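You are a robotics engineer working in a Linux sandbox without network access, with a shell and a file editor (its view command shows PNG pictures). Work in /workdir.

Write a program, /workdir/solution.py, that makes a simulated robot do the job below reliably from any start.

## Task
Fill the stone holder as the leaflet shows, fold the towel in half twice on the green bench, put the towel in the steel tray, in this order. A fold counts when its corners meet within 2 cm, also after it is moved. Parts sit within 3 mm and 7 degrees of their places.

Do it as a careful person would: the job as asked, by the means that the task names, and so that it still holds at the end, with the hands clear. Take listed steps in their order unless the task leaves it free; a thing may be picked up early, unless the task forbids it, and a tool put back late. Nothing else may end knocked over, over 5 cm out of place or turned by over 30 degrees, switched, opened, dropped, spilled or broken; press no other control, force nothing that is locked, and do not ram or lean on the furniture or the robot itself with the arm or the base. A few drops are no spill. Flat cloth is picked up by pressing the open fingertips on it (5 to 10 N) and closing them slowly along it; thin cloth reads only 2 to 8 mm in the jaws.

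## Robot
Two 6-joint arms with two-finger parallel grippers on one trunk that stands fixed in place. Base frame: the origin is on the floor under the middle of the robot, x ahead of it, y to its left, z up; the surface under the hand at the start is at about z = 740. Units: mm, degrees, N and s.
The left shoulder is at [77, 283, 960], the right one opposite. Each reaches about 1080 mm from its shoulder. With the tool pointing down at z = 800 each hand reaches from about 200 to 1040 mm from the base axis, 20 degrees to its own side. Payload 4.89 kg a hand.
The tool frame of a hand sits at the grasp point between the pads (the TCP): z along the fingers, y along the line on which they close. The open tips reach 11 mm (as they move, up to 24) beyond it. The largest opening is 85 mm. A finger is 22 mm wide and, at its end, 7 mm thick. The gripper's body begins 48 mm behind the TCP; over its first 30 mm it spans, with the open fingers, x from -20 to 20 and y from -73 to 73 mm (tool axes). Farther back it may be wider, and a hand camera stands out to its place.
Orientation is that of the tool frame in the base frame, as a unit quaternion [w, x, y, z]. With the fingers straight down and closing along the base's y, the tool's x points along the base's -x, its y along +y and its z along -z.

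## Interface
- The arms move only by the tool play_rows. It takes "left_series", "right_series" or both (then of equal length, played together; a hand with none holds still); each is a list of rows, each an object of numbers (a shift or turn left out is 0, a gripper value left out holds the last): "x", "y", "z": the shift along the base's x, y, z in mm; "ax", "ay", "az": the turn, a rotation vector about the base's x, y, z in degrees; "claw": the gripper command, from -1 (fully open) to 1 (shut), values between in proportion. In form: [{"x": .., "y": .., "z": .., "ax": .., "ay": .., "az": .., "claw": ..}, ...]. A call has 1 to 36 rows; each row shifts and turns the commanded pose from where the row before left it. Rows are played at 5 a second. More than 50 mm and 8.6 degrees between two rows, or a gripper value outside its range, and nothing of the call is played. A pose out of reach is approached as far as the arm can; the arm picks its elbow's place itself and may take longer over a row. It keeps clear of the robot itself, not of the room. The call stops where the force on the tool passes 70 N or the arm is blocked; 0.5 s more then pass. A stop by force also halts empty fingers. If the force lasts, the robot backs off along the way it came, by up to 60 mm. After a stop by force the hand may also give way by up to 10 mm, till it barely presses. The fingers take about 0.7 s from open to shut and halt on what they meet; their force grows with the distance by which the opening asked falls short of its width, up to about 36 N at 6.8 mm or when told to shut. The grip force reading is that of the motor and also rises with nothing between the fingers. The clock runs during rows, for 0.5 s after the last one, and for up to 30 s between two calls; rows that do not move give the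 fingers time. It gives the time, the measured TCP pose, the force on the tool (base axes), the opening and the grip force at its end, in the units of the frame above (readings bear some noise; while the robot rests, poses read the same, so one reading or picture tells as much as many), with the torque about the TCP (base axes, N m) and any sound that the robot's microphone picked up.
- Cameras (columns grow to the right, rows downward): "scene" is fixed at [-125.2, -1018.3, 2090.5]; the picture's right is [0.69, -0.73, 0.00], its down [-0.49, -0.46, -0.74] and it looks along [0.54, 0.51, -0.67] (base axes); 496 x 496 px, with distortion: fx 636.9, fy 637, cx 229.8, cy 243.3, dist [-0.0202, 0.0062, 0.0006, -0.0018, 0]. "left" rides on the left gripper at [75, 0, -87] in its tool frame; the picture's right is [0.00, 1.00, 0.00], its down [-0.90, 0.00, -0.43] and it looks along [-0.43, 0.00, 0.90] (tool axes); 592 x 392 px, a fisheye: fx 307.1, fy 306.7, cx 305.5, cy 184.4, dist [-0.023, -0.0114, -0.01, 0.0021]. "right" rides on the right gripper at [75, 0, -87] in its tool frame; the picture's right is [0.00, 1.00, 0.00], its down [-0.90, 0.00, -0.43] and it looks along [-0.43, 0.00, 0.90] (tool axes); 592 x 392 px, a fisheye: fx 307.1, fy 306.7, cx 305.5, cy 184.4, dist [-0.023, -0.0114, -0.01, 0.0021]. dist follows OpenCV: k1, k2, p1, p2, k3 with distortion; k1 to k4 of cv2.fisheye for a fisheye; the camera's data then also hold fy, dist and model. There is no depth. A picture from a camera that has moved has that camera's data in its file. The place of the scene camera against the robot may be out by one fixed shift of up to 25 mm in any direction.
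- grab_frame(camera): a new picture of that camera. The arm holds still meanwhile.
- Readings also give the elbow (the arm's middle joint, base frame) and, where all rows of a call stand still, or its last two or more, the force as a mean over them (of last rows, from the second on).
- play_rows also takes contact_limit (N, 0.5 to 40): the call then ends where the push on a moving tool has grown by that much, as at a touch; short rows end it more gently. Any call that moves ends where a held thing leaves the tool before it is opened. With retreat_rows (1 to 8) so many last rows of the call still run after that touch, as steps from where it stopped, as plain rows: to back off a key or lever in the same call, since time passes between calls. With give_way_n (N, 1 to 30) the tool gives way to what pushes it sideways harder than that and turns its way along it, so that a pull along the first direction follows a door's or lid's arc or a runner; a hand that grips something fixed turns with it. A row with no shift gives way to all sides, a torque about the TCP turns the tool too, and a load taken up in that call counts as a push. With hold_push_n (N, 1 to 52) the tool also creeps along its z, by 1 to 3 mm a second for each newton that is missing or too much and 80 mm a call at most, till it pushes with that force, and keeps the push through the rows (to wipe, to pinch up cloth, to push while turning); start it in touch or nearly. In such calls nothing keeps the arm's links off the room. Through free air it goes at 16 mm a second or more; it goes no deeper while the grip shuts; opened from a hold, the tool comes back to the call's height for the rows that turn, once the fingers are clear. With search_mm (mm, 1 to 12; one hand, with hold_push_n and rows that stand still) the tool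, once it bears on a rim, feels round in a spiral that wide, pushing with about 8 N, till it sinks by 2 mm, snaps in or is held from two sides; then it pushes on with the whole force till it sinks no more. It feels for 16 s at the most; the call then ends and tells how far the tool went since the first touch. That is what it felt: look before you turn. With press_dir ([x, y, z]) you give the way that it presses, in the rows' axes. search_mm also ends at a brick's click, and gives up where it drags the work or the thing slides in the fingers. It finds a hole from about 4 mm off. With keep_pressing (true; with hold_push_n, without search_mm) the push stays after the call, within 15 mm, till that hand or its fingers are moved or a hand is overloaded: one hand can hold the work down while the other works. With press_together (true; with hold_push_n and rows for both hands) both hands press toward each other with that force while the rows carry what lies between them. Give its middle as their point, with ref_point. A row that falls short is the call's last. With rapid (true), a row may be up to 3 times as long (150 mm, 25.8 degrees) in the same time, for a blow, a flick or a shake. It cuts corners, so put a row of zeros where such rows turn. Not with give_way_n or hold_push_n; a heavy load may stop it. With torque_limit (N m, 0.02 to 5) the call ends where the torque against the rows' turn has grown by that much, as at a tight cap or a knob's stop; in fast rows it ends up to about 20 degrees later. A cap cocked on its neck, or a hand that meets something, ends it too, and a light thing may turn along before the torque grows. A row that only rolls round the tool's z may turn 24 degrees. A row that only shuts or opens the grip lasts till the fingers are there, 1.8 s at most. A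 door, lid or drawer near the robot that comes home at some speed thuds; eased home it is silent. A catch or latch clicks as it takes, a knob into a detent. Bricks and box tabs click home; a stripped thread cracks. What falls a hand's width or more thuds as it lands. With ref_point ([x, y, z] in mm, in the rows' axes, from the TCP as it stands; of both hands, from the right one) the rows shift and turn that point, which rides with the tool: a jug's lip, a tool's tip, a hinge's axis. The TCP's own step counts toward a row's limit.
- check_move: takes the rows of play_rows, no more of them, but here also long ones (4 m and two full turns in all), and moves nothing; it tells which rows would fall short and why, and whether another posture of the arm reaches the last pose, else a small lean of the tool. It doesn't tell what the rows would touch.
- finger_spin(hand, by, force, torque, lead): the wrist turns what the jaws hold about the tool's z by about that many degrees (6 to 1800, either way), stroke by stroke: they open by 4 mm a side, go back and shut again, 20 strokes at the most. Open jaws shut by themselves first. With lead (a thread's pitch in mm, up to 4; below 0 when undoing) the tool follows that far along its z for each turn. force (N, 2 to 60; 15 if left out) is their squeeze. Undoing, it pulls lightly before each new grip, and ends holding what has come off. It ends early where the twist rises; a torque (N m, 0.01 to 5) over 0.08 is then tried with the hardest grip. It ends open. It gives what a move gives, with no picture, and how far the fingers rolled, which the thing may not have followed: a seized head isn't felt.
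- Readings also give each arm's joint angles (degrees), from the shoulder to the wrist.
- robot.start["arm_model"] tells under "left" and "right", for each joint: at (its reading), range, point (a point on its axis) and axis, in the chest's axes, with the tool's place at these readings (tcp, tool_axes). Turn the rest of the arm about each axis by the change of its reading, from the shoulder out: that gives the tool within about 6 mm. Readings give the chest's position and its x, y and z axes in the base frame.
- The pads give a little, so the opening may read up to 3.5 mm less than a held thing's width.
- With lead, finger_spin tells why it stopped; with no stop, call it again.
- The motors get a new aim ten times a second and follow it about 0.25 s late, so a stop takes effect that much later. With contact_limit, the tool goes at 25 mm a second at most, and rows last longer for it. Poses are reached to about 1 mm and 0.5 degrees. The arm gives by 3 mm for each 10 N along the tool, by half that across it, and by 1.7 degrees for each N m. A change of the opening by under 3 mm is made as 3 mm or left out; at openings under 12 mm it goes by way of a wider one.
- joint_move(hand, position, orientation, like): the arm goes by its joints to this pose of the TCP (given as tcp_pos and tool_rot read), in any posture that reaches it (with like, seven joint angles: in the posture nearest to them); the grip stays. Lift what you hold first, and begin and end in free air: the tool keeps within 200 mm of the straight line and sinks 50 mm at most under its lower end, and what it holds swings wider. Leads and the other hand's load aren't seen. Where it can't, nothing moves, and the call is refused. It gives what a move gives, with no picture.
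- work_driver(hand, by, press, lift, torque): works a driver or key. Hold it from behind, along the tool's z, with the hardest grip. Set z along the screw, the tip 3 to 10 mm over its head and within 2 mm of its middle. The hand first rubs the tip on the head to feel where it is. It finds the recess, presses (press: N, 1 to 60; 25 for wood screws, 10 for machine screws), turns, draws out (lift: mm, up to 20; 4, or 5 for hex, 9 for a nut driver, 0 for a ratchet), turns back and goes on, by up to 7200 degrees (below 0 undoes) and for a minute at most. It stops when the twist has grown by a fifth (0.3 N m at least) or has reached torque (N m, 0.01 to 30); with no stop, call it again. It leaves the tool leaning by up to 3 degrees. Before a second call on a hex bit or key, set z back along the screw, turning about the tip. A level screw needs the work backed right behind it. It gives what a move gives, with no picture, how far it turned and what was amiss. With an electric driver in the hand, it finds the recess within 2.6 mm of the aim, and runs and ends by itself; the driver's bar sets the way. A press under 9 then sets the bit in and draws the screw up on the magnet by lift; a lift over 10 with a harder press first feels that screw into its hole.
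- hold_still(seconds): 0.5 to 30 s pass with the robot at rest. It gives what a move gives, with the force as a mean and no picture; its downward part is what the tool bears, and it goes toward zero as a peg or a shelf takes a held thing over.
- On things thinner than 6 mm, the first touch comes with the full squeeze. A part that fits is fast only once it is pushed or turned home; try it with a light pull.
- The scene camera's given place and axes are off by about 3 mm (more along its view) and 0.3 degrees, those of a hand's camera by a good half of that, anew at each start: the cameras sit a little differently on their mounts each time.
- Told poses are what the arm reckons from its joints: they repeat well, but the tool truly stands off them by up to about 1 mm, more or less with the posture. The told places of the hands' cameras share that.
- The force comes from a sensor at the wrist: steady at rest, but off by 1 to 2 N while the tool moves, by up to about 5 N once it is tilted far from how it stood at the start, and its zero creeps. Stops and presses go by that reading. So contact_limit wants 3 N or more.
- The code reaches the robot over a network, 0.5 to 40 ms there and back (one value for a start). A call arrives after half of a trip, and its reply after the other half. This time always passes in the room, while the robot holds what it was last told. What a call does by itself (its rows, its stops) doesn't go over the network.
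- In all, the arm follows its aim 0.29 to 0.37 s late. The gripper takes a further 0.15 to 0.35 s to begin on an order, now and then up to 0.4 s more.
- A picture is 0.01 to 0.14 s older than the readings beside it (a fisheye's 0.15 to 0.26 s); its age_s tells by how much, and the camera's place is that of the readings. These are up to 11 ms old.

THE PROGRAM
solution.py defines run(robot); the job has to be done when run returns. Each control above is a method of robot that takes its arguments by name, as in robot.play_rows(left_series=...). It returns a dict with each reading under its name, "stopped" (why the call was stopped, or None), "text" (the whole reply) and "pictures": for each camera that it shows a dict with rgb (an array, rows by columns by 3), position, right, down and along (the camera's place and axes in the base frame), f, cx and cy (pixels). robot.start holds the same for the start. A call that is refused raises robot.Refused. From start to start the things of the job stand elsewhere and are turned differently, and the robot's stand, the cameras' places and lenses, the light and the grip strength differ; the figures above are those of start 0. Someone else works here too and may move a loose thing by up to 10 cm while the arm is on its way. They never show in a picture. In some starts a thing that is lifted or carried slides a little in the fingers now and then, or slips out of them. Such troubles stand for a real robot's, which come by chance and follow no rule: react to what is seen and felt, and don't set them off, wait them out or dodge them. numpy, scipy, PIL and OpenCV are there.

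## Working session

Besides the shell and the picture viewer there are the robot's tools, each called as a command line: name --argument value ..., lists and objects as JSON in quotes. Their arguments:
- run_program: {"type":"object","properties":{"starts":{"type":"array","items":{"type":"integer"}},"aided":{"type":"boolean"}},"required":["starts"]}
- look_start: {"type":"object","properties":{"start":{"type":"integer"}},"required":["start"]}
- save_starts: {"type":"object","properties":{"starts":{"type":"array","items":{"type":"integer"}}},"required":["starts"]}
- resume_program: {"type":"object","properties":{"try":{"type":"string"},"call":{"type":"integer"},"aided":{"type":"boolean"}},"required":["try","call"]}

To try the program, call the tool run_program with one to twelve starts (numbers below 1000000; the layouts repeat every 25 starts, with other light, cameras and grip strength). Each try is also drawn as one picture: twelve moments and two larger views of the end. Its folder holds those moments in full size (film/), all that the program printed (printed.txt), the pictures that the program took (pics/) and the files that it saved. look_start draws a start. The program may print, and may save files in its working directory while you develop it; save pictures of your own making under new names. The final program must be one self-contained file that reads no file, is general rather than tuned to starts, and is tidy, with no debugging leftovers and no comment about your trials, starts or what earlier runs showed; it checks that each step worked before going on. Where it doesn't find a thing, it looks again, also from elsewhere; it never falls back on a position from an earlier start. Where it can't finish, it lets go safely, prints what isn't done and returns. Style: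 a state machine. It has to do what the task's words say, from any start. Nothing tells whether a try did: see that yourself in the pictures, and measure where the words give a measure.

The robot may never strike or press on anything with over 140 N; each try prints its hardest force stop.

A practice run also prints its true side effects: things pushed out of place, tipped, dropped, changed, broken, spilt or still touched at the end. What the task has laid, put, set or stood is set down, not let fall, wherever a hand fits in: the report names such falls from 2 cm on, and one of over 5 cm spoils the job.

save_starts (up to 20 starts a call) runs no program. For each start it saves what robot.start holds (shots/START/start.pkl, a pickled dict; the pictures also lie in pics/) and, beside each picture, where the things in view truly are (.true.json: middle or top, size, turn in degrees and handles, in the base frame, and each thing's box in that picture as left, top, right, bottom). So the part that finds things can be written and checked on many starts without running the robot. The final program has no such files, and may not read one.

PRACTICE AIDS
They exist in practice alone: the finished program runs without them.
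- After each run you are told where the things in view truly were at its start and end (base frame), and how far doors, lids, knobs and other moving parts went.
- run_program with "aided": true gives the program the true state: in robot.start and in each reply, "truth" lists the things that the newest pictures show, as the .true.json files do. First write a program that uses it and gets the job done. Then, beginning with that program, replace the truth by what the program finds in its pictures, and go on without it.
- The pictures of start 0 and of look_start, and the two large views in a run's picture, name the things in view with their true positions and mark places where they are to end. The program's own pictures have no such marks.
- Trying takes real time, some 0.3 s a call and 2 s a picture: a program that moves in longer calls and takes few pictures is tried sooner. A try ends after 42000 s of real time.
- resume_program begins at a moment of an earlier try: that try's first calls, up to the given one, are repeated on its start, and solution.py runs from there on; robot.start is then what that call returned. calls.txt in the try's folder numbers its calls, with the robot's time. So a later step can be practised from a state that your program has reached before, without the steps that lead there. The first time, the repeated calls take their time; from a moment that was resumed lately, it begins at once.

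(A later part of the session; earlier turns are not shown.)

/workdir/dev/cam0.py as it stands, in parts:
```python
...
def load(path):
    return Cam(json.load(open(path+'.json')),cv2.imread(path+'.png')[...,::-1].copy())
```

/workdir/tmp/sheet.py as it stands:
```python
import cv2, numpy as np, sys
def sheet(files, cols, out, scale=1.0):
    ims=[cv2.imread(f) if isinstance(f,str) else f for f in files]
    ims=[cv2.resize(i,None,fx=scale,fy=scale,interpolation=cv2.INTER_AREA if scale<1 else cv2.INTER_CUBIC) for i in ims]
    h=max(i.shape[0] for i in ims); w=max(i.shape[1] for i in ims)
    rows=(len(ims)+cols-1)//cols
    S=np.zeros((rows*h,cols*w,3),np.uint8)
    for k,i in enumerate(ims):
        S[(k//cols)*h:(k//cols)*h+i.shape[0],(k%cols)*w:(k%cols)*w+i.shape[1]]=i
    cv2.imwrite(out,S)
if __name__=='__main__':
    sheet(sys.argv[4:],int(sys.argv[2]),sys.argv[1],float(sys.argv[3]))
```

View /workdir/tmp/s5.png

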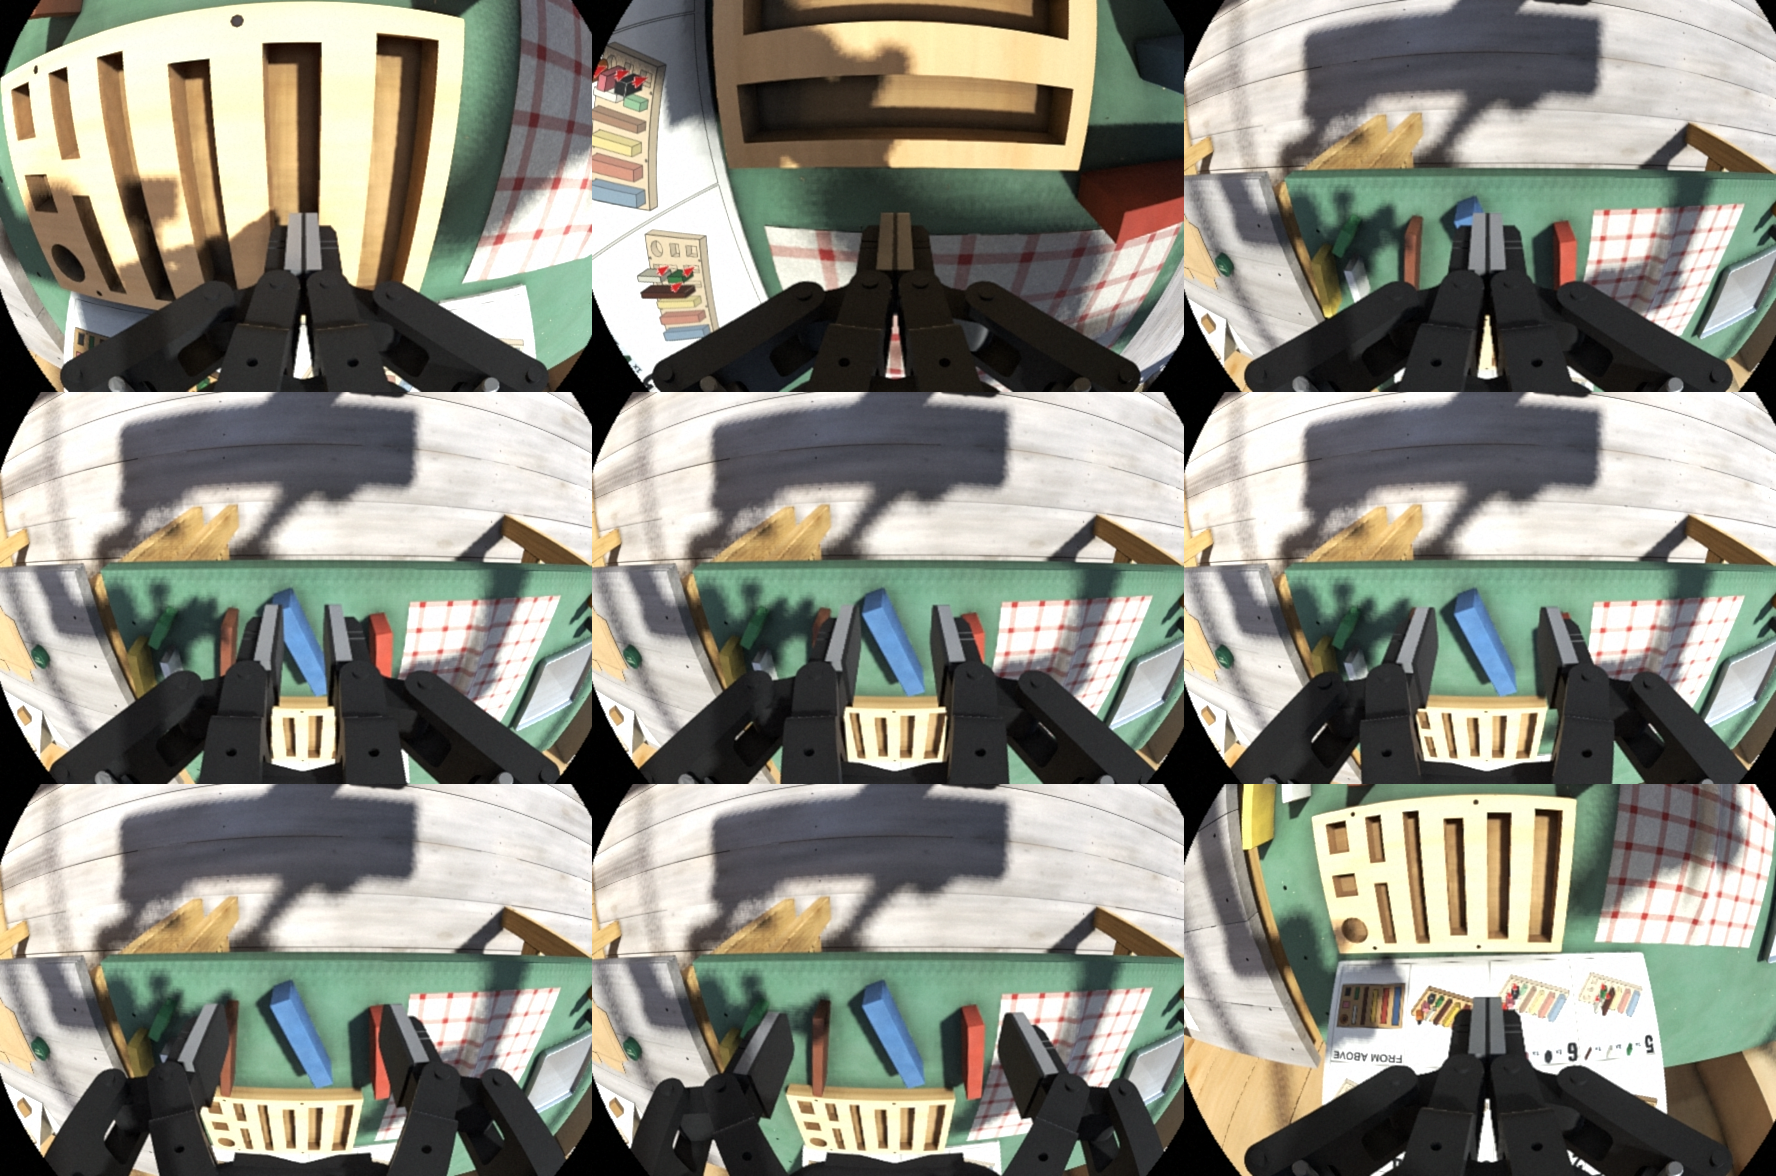

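```bash
cd /workdir
cat > dev/exp_head.py <<'E'
import numpy as np, time, math
from scipy.spatial.transform import Rotation as Rot

def q2R(q): return Rot.from_quat([q[1],q[2],q[3],q[0]]).as_matrix()
DOWN=np.array([[-1.,0,0],[0,1,0],[0,0,-1]])
def rot(v): return Rot.from_rotvec(v,degrees=True).as_matrix()
def tool(yaw=0,tilt=0):
    return rot([0,0,yaw])@rot([0,-tilt,0])@DOWN
def claw(w): return float(np.interp(w,[0,8.1,20.7,42.9,64,85],[1,.8,.5,0,-.5,-1]))
def tip(w): return float(np.interp(w,[0,17,30,43,64,85],[24.3,24.2,23.3,21.8,17.8,11]))
class X:
    def __init__(s,robot):
        s.robot=robot; s.r=robot.start; s.cmd={h:s.pose(h) for h in('left','right')}
    def pose(s,h): return np.array(s.r[h+'_tcp_pos']),q2R(s.r[h+'_tool_rot'])
    def say(s,h,tag=''):
        r=s.r; p,R=s.pose(h)
        print(tag,h[0],p,Rot.from_matrix(R@DOWN.T).as_rotvec(degrees=True).round(1),'w',r[h+'_width'],'g',r[h+'_grip_force'],'F',r[h+'_contact_force'],(r['stopped'] or '')[:70],'t',r['time'])
    def play(s,tag='',**k):
        s.r=s.robot.play_rows(**k)
        for h in('left','right'):
            if h+'_series' in k:
                if tag: s.say(h,tag)
                p,R=s.cmd[h]
                for r in k[h+'_series']:
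                    p=p+[r.get(a,0) for a in 'xyz']; R=rot([r.get(a,0) for a in('ax','ay','az')])@R
                s.cmd[h]=s.pose(h) if s.r['stopped'] or 'hold_push_n' in k else (p,R)
        return s.r
    def path(s,ways,step=45,turn=8,tag='go',w=None,**k):
        rows={h:[] for h in ways}; cur={h:s.cmd[h] for h in ways}
        for i in range(len(next(iter(ways.values())))):
            D={}
            for h in ways:
                p,R=ways[h][i]; p=np.array(p,float); D[h]=(p-cur[h][0],Rot.from_matrix(R@cur[h][1].T).as_rotvec(degrees=True)); cur[h]=(p,R)
            n=max(max(1,math.ceil(np.linalg.norm(d)/step),math.ceil(np.linalg.norm(v)/turn)) for d,v in D.values())
            for h,(d,v) in D.items():
                r=dict(zip(('x','y','z','ax','ay','az'),map(float,np.r_[d,v]/n)))
                if w is not None: r['claw']=claw(w)
                rows[h]+=[dict(r) for _ in range(n)]
        N=len(next(iter(rows.values())))
        for a in range(0,N,36):
            s.play(tag if a+36>=N else '',**{h+'_series':rows[h][a:a+36] for h in rows},**k)
            if s.r['stopped']: print('STOP',s.r['stopped'][:150]); break
        return s.r
    def go(s,h,p,R=None,**k): return s.path({h:[(p,s.cmd[h][1] if R is None else R)]},**k)
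    def pic(s,c,wait=0.6):
        time.sleep(wait); return s.robot.grab_frame(camera=c)
    def towel(s,tag='',c='scene'):
        r=s.pic(c)
        for t in r.get('truth',[]):
            if t['name']=='towel':
                print('TOWEL',tag,{k:(np.array(v).astype(int).tolist() if isinstance(v,list) else v) for k,v in t.items() if k not in('name','box','corners')}); return t
E
cat dev/exp_head.py > solution.py; cat >> solution.py <<'E'
def pinch(x,h,c,R,w,force=7,n=10):
    c=np.array(c,float)
    low=R[:,2]*tip(w)-np.sign(R[2,0])*R[:,0]*11*(abs(R[2,0])>.05)
    x.go(h,c-low+[0,0,50],R,w=w)
    x.go(h,c-low+[0,0,10],R)
    x.go(h,c-low+[0,0,-8],R,step=2,contact_limit=3,tag='touch')
    x.play('press',**{h+'_series':[{}]*3},hold_push_n=force,press_dir=[0,0,-1])
    r=x.play('close',**{h+'_series':[dict(claw=float(v)) for v in np.linspace(claw(w),1,n+1)[1:]]+[{}]*3},hold_push_n=force,press_dir=[0,0,-1])
def run(robot):
    x=X(robot); t=x.towel('start'); C=np.array(t['own_corners'])
    R=tool(0,25)
    x.path({'left':[([900,C[3][1]-25,900],R)],'right':[([900,C[2][1]+25,900],R)]},w=40)
    pinch(x,'left',C[3]+[-14,-25,0],R,40); x.towel('pinched','left')
    pinch(x,'right',C[2]+[-14,25,0],R,40); x.towel('pinched','right')
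    p={h:x.cmd[h][0] for h in x.cmd}
    L=355-20
    def arc(h,a): return (p[h]+[-L/2*(1-math.cos(a)),0,0.75*L/2*math.sin(a)+8*a/math.pi],R)
    for lo,hi in((1,4),(4,9),(9,14),(14,17)):
        x.path({h:[arc(h,i*math.pi/16) for i in range(lo,hi)] for h in p},step=20); x.towel('arc'); x.pic('left',0)
    x.play('open',left_series=[dict(claw=claw(30))]+[{}]*3,right_series=[dict(claw=claw(30))]+[{}]*3); x.towel('open','left')
    x.path({h:[(x.cmd[h][0]+[0,0,100],R)] for h in p},step=20); x.towel('up'); x.pic('left',0)
    x.path({'left':[([720,80,1000],tool())],'right':[([600,-300,1000],tool())]}); x.towel('end','left');x.pic('scene',0)
E
```

```text
(no output)
```

run_program --starts '[10]' --aided true

```text
start 10: the program ran to its end; ended at 49 s after 34 calls; force stops 0; side effects: none; picture: runs/006_start10/film.png
truly, at the start (base frame, mm): coarse water stone middle [675.0, -160.0, 765.0], turned 101.0 degrees; medium water stone middle [702.0, -96.0, 765.0], turned 87.0 degrees; fine water stone middle [691.0, -464.0, 765.0], turned 103.0 degrees; leather strop middle [683.0, -358.0, 763.0], turned -99.0 degrees; long slip stone middle [685.0, -271.0, 762.0], turned -9.0 degrees; short slip stone middle [746.0, -269.0, 762.0], turned -167.0 degrees; rubbing stone middle [765.0, 475.0, 767.0], turned 109.0 degrees; polishing bar middle [741.0, 613.0, 770.0], turned 74.0 degrees; honing oil flask middle [746.0, 388.0, 790.0], turned 36.0 degrees; towel middle [805.0, 80.0, 742.0], its own corners [[628.0, 236.0, 741.0], [628.0, -76.0, 741.0], [983.0, -74.0, 741.0], [983.0, 236.0, 742.0]], 96% lying open; green bench top [935.0, 80.0, 740.0], turned -90.0 degrees; cloth tray top [945.0, 387.0, 744.0], turned -94.0 degrees
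truly, at the end (base frame, mm): coarse water stone middle [675.0, -160.0, 765.0], turned 101.0 degrees; medium water stone middle [702.0, -97.0, 765.0], turned 87.0 degrees; fine water stone middle [691.0, -464.0, 765.0], turned 103.0 degrees; leather strop middle [683.0, -358.0, 763.0], turned -99.0 degrees; long slip stone middle [685.0, -271.0, 762.0], turned -9.0 degrees; short slip stone middle [746.0, -269.0, 762.0], turned -167.0 degrees; rubbing stone middle [765.0, 475.0, 767.0], turned 109.0 degrees; polishing bar middle [741.0, 613.0, 770.0], turned 74.0 degrees; honing oil flask middle [746.0, 388.0, 790.0], turned 36.0 degrees; towel middle [685.0, 85.0, 743.0], its own corners [[627.0, 237.0, 741.0], [632.0, -74.0, 741.0], [653.0, -54.0, 745.0], [650.0, 233.0, 749.0]], 47% lying open; green bench top [935.0, 80.0, 740.0], turned -90.0 degrees; cloth tray top [945.0, 387.0, 744.0], turned -94.0 degrees
5.    0. ] w 7.5 g 10.9 F [1.1, 4.1, 6.3]  t 28.7
TOWEL pinched {'centre': [812, 81, 742], 'top_z': 755.0, 'own_corners': [[632, 237, 741], [636, -77, 741], [990, -47, 742], [982, 222, 741]], 'lies_open': 0.94}
go l [940.6 209.7 837.9] [  0.  -25.2   0. ] w 2.0 g 25.1 F [0.1, -2.6, -0.6]  t 31.2
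go r [941.  -48.1 833.3] [ -0.1 -25.2   0.1] w 2.3 g 24.7 F [1.6, 1.5, -0.2]  t 31.2
TOWEL arc {'centre': [805, 83, 758], 'top_z': 824.0, 'own_corners': [[631, 237, 741], [637, -77, 741], [959, -48, 811], [954, 216, 800]], 'lies_open': 0.88}
go l [801.9 210.3 896.9] [ -0.1 -25.2   0.1] w 2.0 g 25.3 F [0.1, -3.4, 0.1]  t 34.6
go r [801.6 -48.1 892.6] [ -0.1 -25.2   0.1] w 2.3 g 24.6 F [1.1, 2.5, 0.2]  t 34.6
TOWEL arc {'centre': [757, 84, 780], 'top_z': 883.0, 'own_corners': [[628, 237, 741], [637, -77, 741], [820, -48, 869], [815, 217, 859]], 'lies_open': 0.52}
go l [662.8 210.5 844. ] [ -0.2 -25.3   0. ] w 2.0 g 24.4 F [0.0, -3.5, 0.1]  t 37.9
go r [663.4 -48.1 838.8] [ -0.2 -25.2   0. ] w 2.3 g 24.9 F [1.5, 2.6, -0.2]  t 37.9
TOWEL arc {'centre': [693, 84, 759], 'top_z': 829.0, 'own_corners': [[626, 236, 741], [635, -77, 741], [681, -48, 815], [676, 217, 806]], 'lies_open': 0.4}
go l [634.2 209.9 775.8] [ -0.1 -25.2   0.1] w 2.0 g 24.9 F [-0.1, -3.0, 0.2]  t 40.4
go r [634.5 -48.4 771.1] [ -0.1 -25.2   0.1] w 2.3 g 25.0 F [1.7, 1.5, 0.4]  t 40.4
TOWEL arc {'centre': [685, 84, 744], 'top_z': 761.0, 'own_corners': [[626, 236, 741], [633, -76, 741], [653, -48, 748], [647, 222, 744]], 'lies_open': 0.45}
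open l [634.7 210.7 775.3] [ -0.1 -25.2   0.1] w 30.4 g 0.1 F [-0.1, 0.0, 0.1]  t 43.2
open r [634.6 -49.2 770.6] [ -0.2 -25.2  -0.3] w 30.4 g 0.1 F [0.3, -1.4, -0.2]  t 43.2
TOWEL open {'centre': [685, 85, 743], 'top_z': 760.0, 'own_corners': [[627, 237, 741], [632, -74, 741], [653, -50, 745], [650, 233, 749]], 'lies_open': 0.47}
go l [634.6 211.  874.6] [ -0.1 -25.1   0.1] w 30.4 g 0.1 F [-0.5, 0.2, -0.5]  t 45.5
go r [634.5 -49.  870.3] [ -0.2 -25.2  -0.3] w 30.4 g 0.1 F [1.7, -1.9, 0.2]  t 45.5
TOWEL up {'centre': [685, 85, 743], 'top_z': 760.0, 'own_corners': [[627, 237, 741], [632, -74, 741], [653, -54, 745], [650, 233, 749]], 'lies_open': 0.47}
go l [719.2  79.9 999.8] [0.1 0.  0.2] w 29.9 g 0.1 F [-0.2, 0.4, -0.1]  t 48.3
go r [ 599.9 -303.3  995. ] [-0.3 -0.2  0.2] w 30.4 g 0.1 F [0.1, 0.4, -1.2]  t 48.3
TOWEL end {'centre': [685, 85, 743], 'top_z': 760.0, 'own_corners': [[627, 237, 741], [632, -74, 741], [653, -54, 745], [650, 233, 749]], 'lies_open': 0.47}
```

```bash
cd /workdir; head -18 runs/006_start10/printed.txt | cut -c1-170;  python3 tmp/sheet.py tmp/s5.png 4 0.8 $(ls runs/006_start10/pics/*png | tail -n +5)
```

```text
TOWEL start {'centre': [805, 80, 742], 'top_z': 759.0, 'own_corners': [[628, 236, 741], [628, -76, 741], [983, -74, 741], [983, 236, 742]], 'lies_open': 0.96}
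go l [899.3 210.9 900.3] [  0.1 -24.7   0.2] w 40.0 g 0.0 F [-0.4, 0.5, -0.3]  t 3.3
go r [899.6 -48.9 900.2] [ -0.2 -25.   -0.1] w 40.0 g 0.1 F [1.6, -1.6, -0.3]  t 3.3
go l [969.2 211.7 816.3] [  0.  -25.    0.2] w 40.0 g 0.1 F [0.0, 0.6, -0.3]  t 4.7
go l [969.4 211.6 776.9] [  0.  -25.    0.2] w 40.0 g 0.1 F [-0.1, 0.2, -0.3]  t 5.6
touch l [969.8 211.6 766.2] [  0.  -25.    0.2] w 40.0 g 0.3 F [-0.1, 0.4, 1.2] stopped in row 8 (left hand): the force on the tool changed by as much t 7.8
STOP stopped in row 8 (left hand): the force on the tool changed by as much as was asked; the commanded pose now lies on the row's line, as far along as th
press l [969.9 211.5 765.8] [  0.2 -25.1   0.1] w 40.3 g 0.6 F [-1.1, 0.4, 6.3]  t 9.0
close l [969.7 210.7 767.2] [  0.1 -25.2   0. ] w 2.0 g 24.8 F [1.0, -0.6, 6.3]  t 14.3
TOWEL pinched {'centre': [808, 85, 742], 'top_z': 757.0, 'own_corners': [[627, 238, 741], [634, -75, 741], [990, -67, 741], [983, 224, 741]], 'lies_open': 0.97}
go r [969.1 -48.8 816.3] [ -0.2 -25.1  -0.1] w 40.0 g 0.1 F [1.2, -1.2, -0.2]  t 16.2
go r [969.6 -49.1 775.5] [ -0.2 -25.1  -0.1] w 40.0 g 0.1 F [1.3, -2.3, 0.1]  t 17.1
touch r [969.6 -48.7 765.7] [ -0.1 -25.1  -0.1] w 40.0 g 0.1 F [1.6, -1.4, 1.0] stopped in row 8 (right hand): the force on the tool changed by as muc t 19.2
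STOP stopped in row 8 (right hand): the force on the tool changed by as much as was asked; the commanded pose now lies on the row's line, as far along as t
press r [969.8 -48.5 765. ] [  0.1 -25.3  -0.1] w 40.3 g 1.0 F [0.4, -1.3, 6.9]  t 20.5
close r [969.1 -45.9 767.2] [  0.2 -25.    0. ] w 7.5 g 10.9 F [1.1, 4.1, 6.3]  t 28.7
TOWEL pinched {'centre': [812, 81, 742], 'top_z': 755.0, 'own_corners': [[632, 237, 741], [636, -77, 741], [990, -47, 742], [982, 222, 741]], 'lies_open': 0.94}
go l [940.6 209.7 837.9] [  0.  -25.2   0. ] w 2.0 g 25.1 F [0.1, -2.6, -0.6]  t 31.2
```

View /workdir/tmp/s5.png

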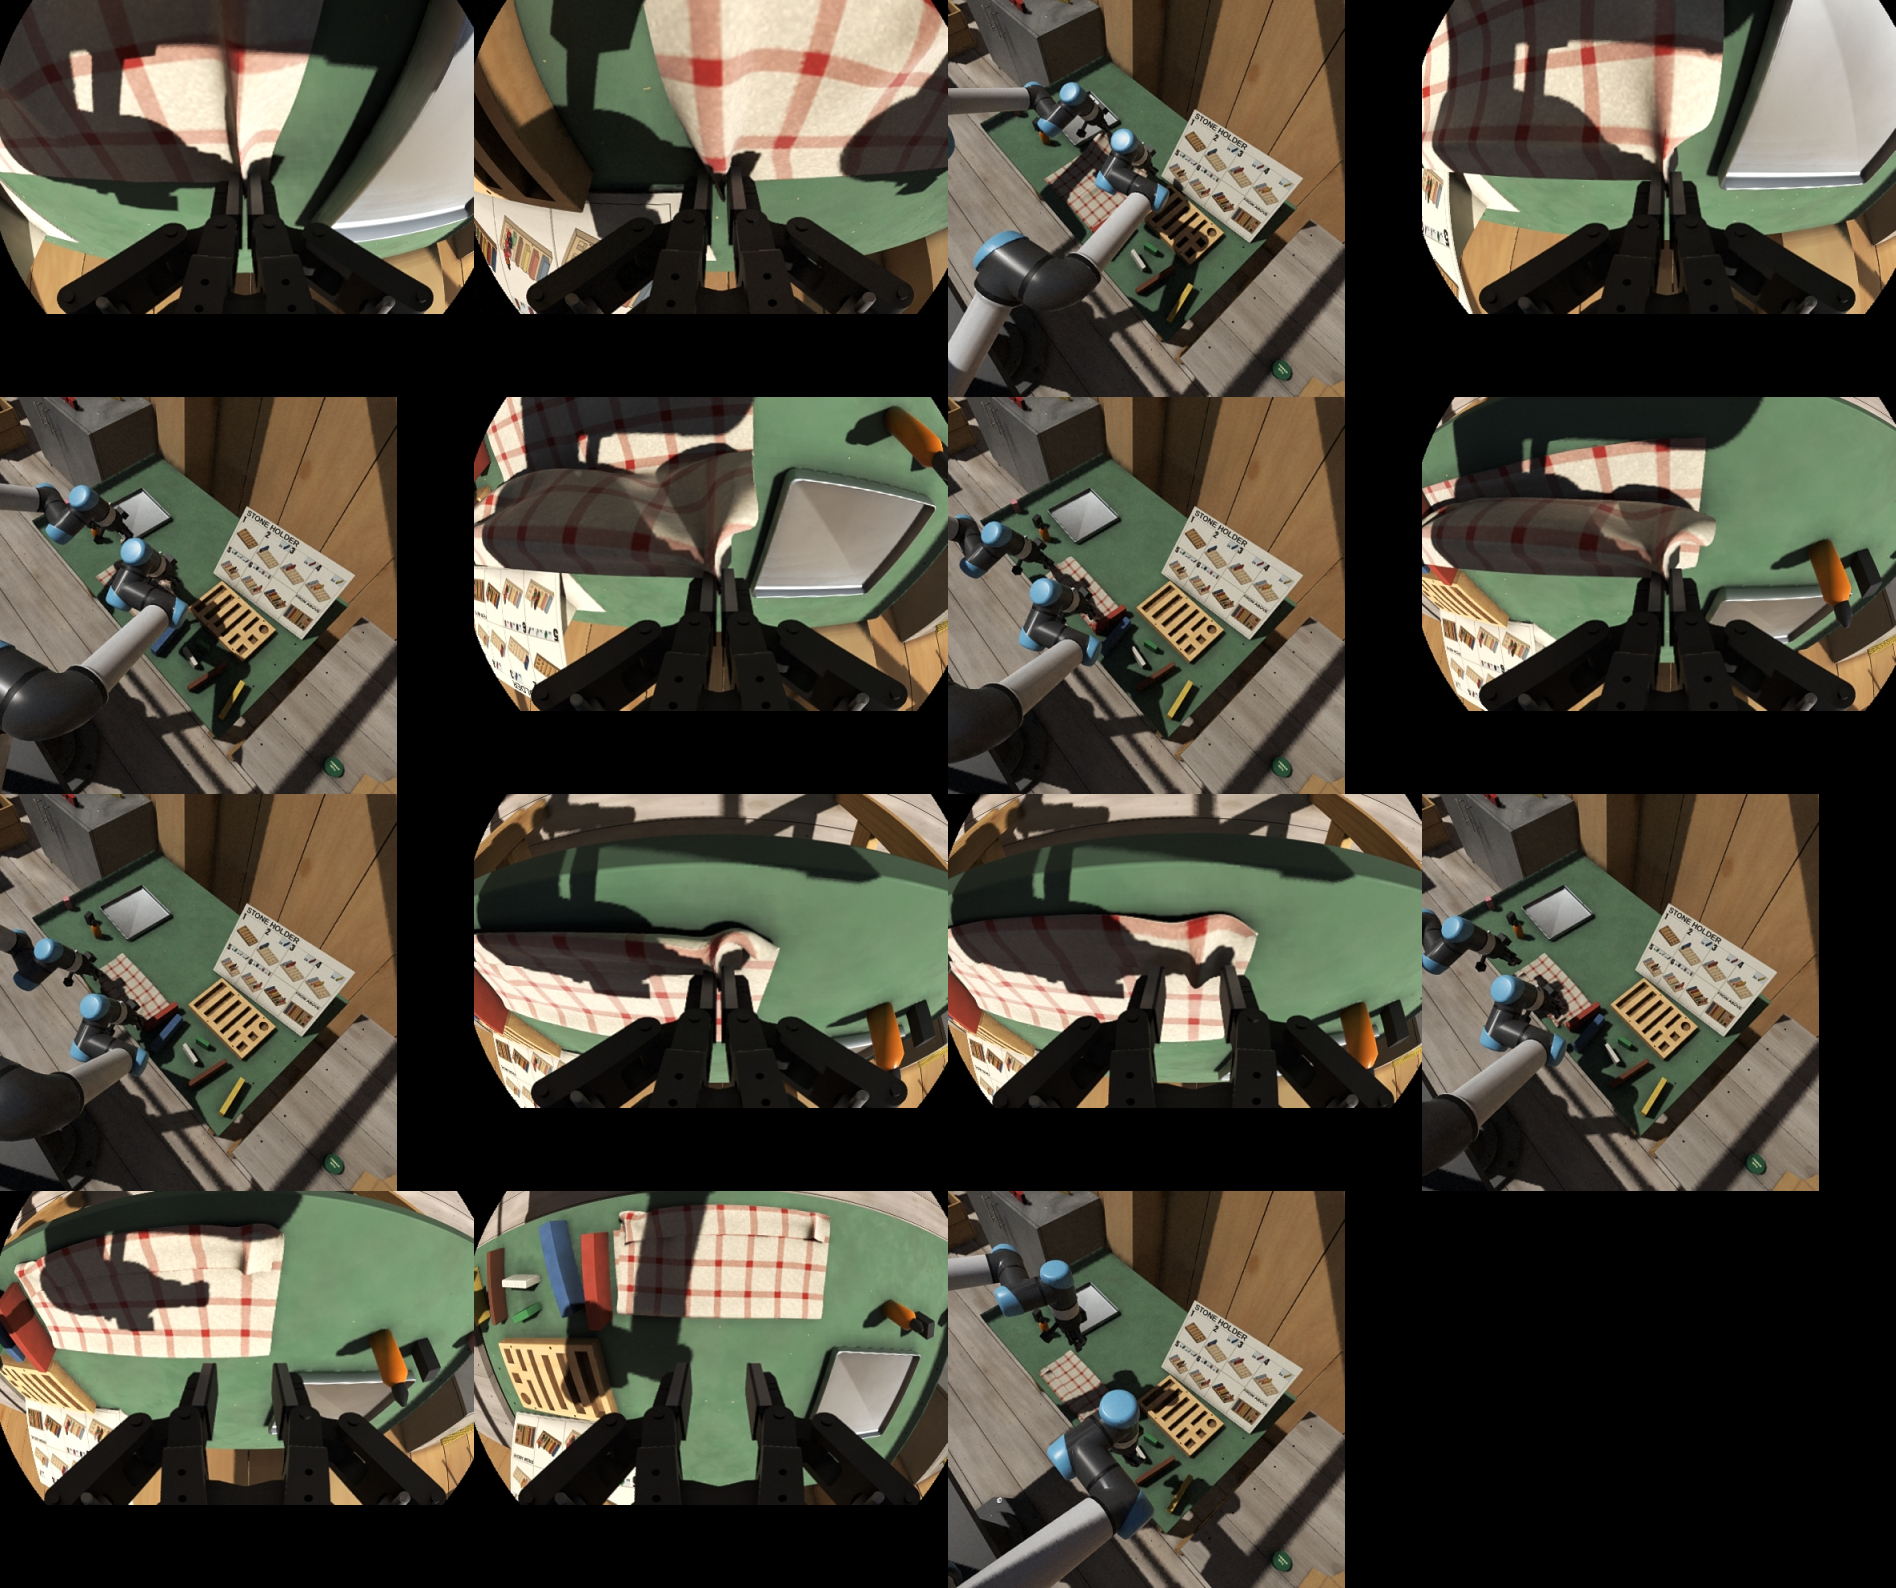

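```bash
cd /workdir; cat >> dev/exp_head.py <<'E'
def reach(h,p,R):
    s=1 if h=='left' else -1
    W=np.asarray(p,float)-242*R[:,2]-[60,420*s,960]
    rho=np.hypot(W[0],W[1]); phi=math.atan2(W[1],W[0])+s*math.asin(min(1,134/rho))
    u=np.array([math.cos(phi),math.sin(phi),0]); v=np.array([-u[1],u[0],0])
    a=np.cross(R[:,2],v); a/=np.linalg.norm(a); w=W-100*a
    return 817-np.hypot(w@u,w[2])
def low(R,w):
    return R[:,2]*tip(w)-np.sign(R[2,0])*R[:,0]*11*(abs(R[2,0])>.05)
E
python3 - <<'E'
import sys; sys.path[:0]=['dev']
from exp_head import *
print(reach('right',[1000,-240,850],tool()))
for h,c in [('right',[1025,-10,741]),('right',[1025,-60,741]),('right',[990,66,741]),('left',[1025,170,741]),('left',[975,120,741]),('right',[975,-60,741])]:
    print(h,c,[(t,round(reach(h,np.array(c)-low(tool(0,t),30),tool(0,t)))) for t in (10,20,25,30,35,40,45,50)], [(t,round(reach(h,np.array(c)-low(tool(y,t),30),tool(y,t)))) for y in [25 if h=='right' else -25] for t in (30,40)])
for c in [(945,-104,795),(1001,-322,830),(1001,-372,830),(982,-278,790)]:
    print(c,[(t,round(reach('right',c,tool(0,t)))) for t in (0,5,10,15,20,25)],[(t,round(reach('left',c,tool(-35,t)))) for t in (30,45,60)])
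E
```

```text
-40.868074379726295
right [1025, -10, 741] [(10, -92), (20, -54), (25, -38), (30, -23), (35, -10), (40, 1), (45, 9), (50, 14)] [(30, -12), (40, 15)]
right [1025, -60, 741] [(10, -73), (20, -34), (25, -17), (30, -2), (35, 11), (40, 22), (45, 30), (50, 36)] [(30, 6), (40, 33)]
right [990, 66, 741] [(10, -94), (20, -58), (25, -42), (30, -28), (35, -15), (40, -5), (45, 2), (50, 7)] [(30, -14), (40, 13)]
left [1025, 170, 741] [(10, -38), (20, 2), (25, 19), (30, 35), (35, 49), (40, 60), (45, 69), (50, 75)] [(30, 39), (40, 65)]
left [975, 120, 741] [(10, -5), (20, 34), (25, 52), (30, 67), (35, 80), (40, 91), (45, 100), (50, 105)] [(30, 74), (40, 101)]
right [975, -60, 741] [(10, -26), (20, 12), (25, 29), (30, 44), (35, 57), (40, 68), (45, 76), (50, 81)] [(30, 54), (40, 80)]
(945, -104, 795) [(0, -17), (5, 4), (10, 23), (15, 42), (20, 59), (25, 75)] [(30, 6), (45, 39), (60, 49)]
(1001, -322, 830) [(0, -27), (5, -5), (10, 16), (15, 36), (20, 55), (25, 72)] [(30, -166), (45, -131), (60, -118)]
(1001, -372, 830) [(0, -23), (5, -1), (10, 20), (15, 40), (20, 59), (25, 77)] [(30, -198), (45, -164), (60, -150)]
(982, -278, 790) [(0, -9), (5, 12), (10, 33), (15, 52), (20, 70), (25, 87)] [(30, -123), (45, -91), (60, -81)]
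```

save_starts --starts '[56,81,106,131,156,181]'

```text
shots/56: start.pkl, pics/000_scene.true.json, pics/000_right.true.json, pics/000_left.true.json
shots/81: start.pkl, pics/000_scene.true.json, pics/000_right.true.json, pics/000_left.true.json
shots/106: start.pkl, pics/000_scene.true.json, pics/000_right.true.json, pics/000_left.true.json
shots/131: start.pkl, pics/000_scene.true.json, pics/000_right.true.json, pics/000_left.true.json
shots/156: start.pkl, pics/000_scene.true.json, pics/000_right.true.json, pics/000_left.true.json
shots/181: start.pkl, pics/000_scene.true.json, pics/000_right.true.json, pics/000_left.true.json
```

```bash
cd /workdir; python3 - <<'E'
import pickle
print({k:pickle.load(open(f'shots/{k}/start.pkl','rb'))['left_tcp_pos'][0] for k in (6,31,56,81,106,131,156,181)})
E
cat > dev/exp_fold.py <<'E'
KEYS=[605.3]+%KEYS%
def variant(robot): return int(np.argmin(np.abs(np.array(KEYS)-robot.start['left_tcp_pos'][0])))
def pinch(x,spec,w,force=6,n=8):
    # spec: hand -> (contact point, R, shift while closing)
    P={h:np.array(c,float)-low(R,w) for h,(c,R,s) in spec.items()}
    x.path({h:[(P[h]+[0,0,60],spec[h][1])] for h in spec},w=w,tag='')
    x.path({h:[(P[h]+[0,0,7],spec[h][1])] for h in spec},step=25,tag='')
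    x.play('press',**{h+'_series':[{}]*6 for h in spec},hold_push_n=force,press_dir=[0,0,-1])
    x.play('close',**{h+'_series':[dict(claw=float(v),x=spec[h][2][0]/n,y=spec[h][2][1]/n) for v in np.linspace(claw(w),1,n+1)[1:]]+[{}]*2 for h in spec},hold_push_n=force,press_dir=[0,0,-1])
def tips(x,h):
    p,R=x.cmd[h]; return p+R[:,2]*20
def fold1(x,C,t0,t1,w,over,side,yaw=0,pics=True,extra=0):
    S={'left':1,'right':-1}; N={'left':C[0],'right':C[1]}; F={'left':C[3],'right':C[2]}
    R0={h:tool(-yaw*S[h],t0) for h in S}
    pinch(x,{h:(N[h]+[over,-S[h]*(side+w/2),0],R0[h],-S[h]*R0[h][:,1]*w/2*(yaw<60)) for h in S},w)
    x.towel('pinched','left')
    G={h:tips(x,h) for h in S}; print(G)
    def way(h,dx,z,f):
        R=rot([0,(t0-t1)*f,0])@R0[h]
        return (np.array([dx,G[h][1],741+z])-R[:,2]*20,R)
    L=355-over; xf=660
    x.path({h:[way(h,G[h][0],30,0),way(h,xf+178-L+12,40,0)] for h in S},step=20); t=x.towel('dragged')
    D=np.array(t['own_corners']); xf=D[2:,0].mean()-177
    r=168
    def arc(h,a): return way(h,xf-r*math.cos(a),0.85*r*math.sin(a)+12,a/math.pi)
    x.path({h:[arc(h,i*math.pi/12) for i in range(2,7)] for h in S},step=25); x.towel('top','left')
    if pics: x.pic('scene',0)
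    x.path({h:[arc(h,i*math.pi/12) for i in range(7,12)]+[way(h,xf+r+extra,14,1)] for h in S},step=20); x.towel('down','left')
    x.play('open',**{h+'_series':[dict(claw=claw(w+6),y=S[h]*w/4),dict(y=S[h]*w/4)]+[{}]*3 for h in S}); x.towel('open','left')
    x.path({h:[(x.cmd[h][0]+[10,0,20],x.cmd[h][1]),(x.cmd[h][0]+[10,0,150],x.cmd[h][1])] for h in S},step=20,tag='')
    x.path({'left':[([780,130,900],tool())],'right':[([600,-300,1000],tool())]},tag=''); return x.towel('end','left')
E
K=$(python3 -c "
import pickle
print([pickle.load(open(f'shots/{k}/start.pkl','rb'))['left_tcp_pos'][0] for k in (31,56,81,106,131,156,181)])"); sed -i "s/%KEYS%/$K/" dev/exp_fold.py
cat dev/exp_head.py dev/exp_fold.py > solution.py; cat >> solution.py <<'E'
def run(robot):
    x=X(robot); t=x.towel('start'); C=np.array(t['own_corners'])
    v=[dict(t0=60,t1=0,w=30,over=14,side=0),dict(t0=45,t1=0,w=20,over=10,side=0),dict(t0=45,t1=0,w=26,over=20,side=2,yaw=45),dict(t0=30,t1=0,w=20,over=8,side=6)][variant(robot)]
    print(v); fold1(x,C,**v)
E
```

```text
{6: 605.3, 31: 672.3, 56: 624.1, 81: 514.5, 106: 622.4, 131: 625.7, 156: 618.6, 181: 559.6}
```

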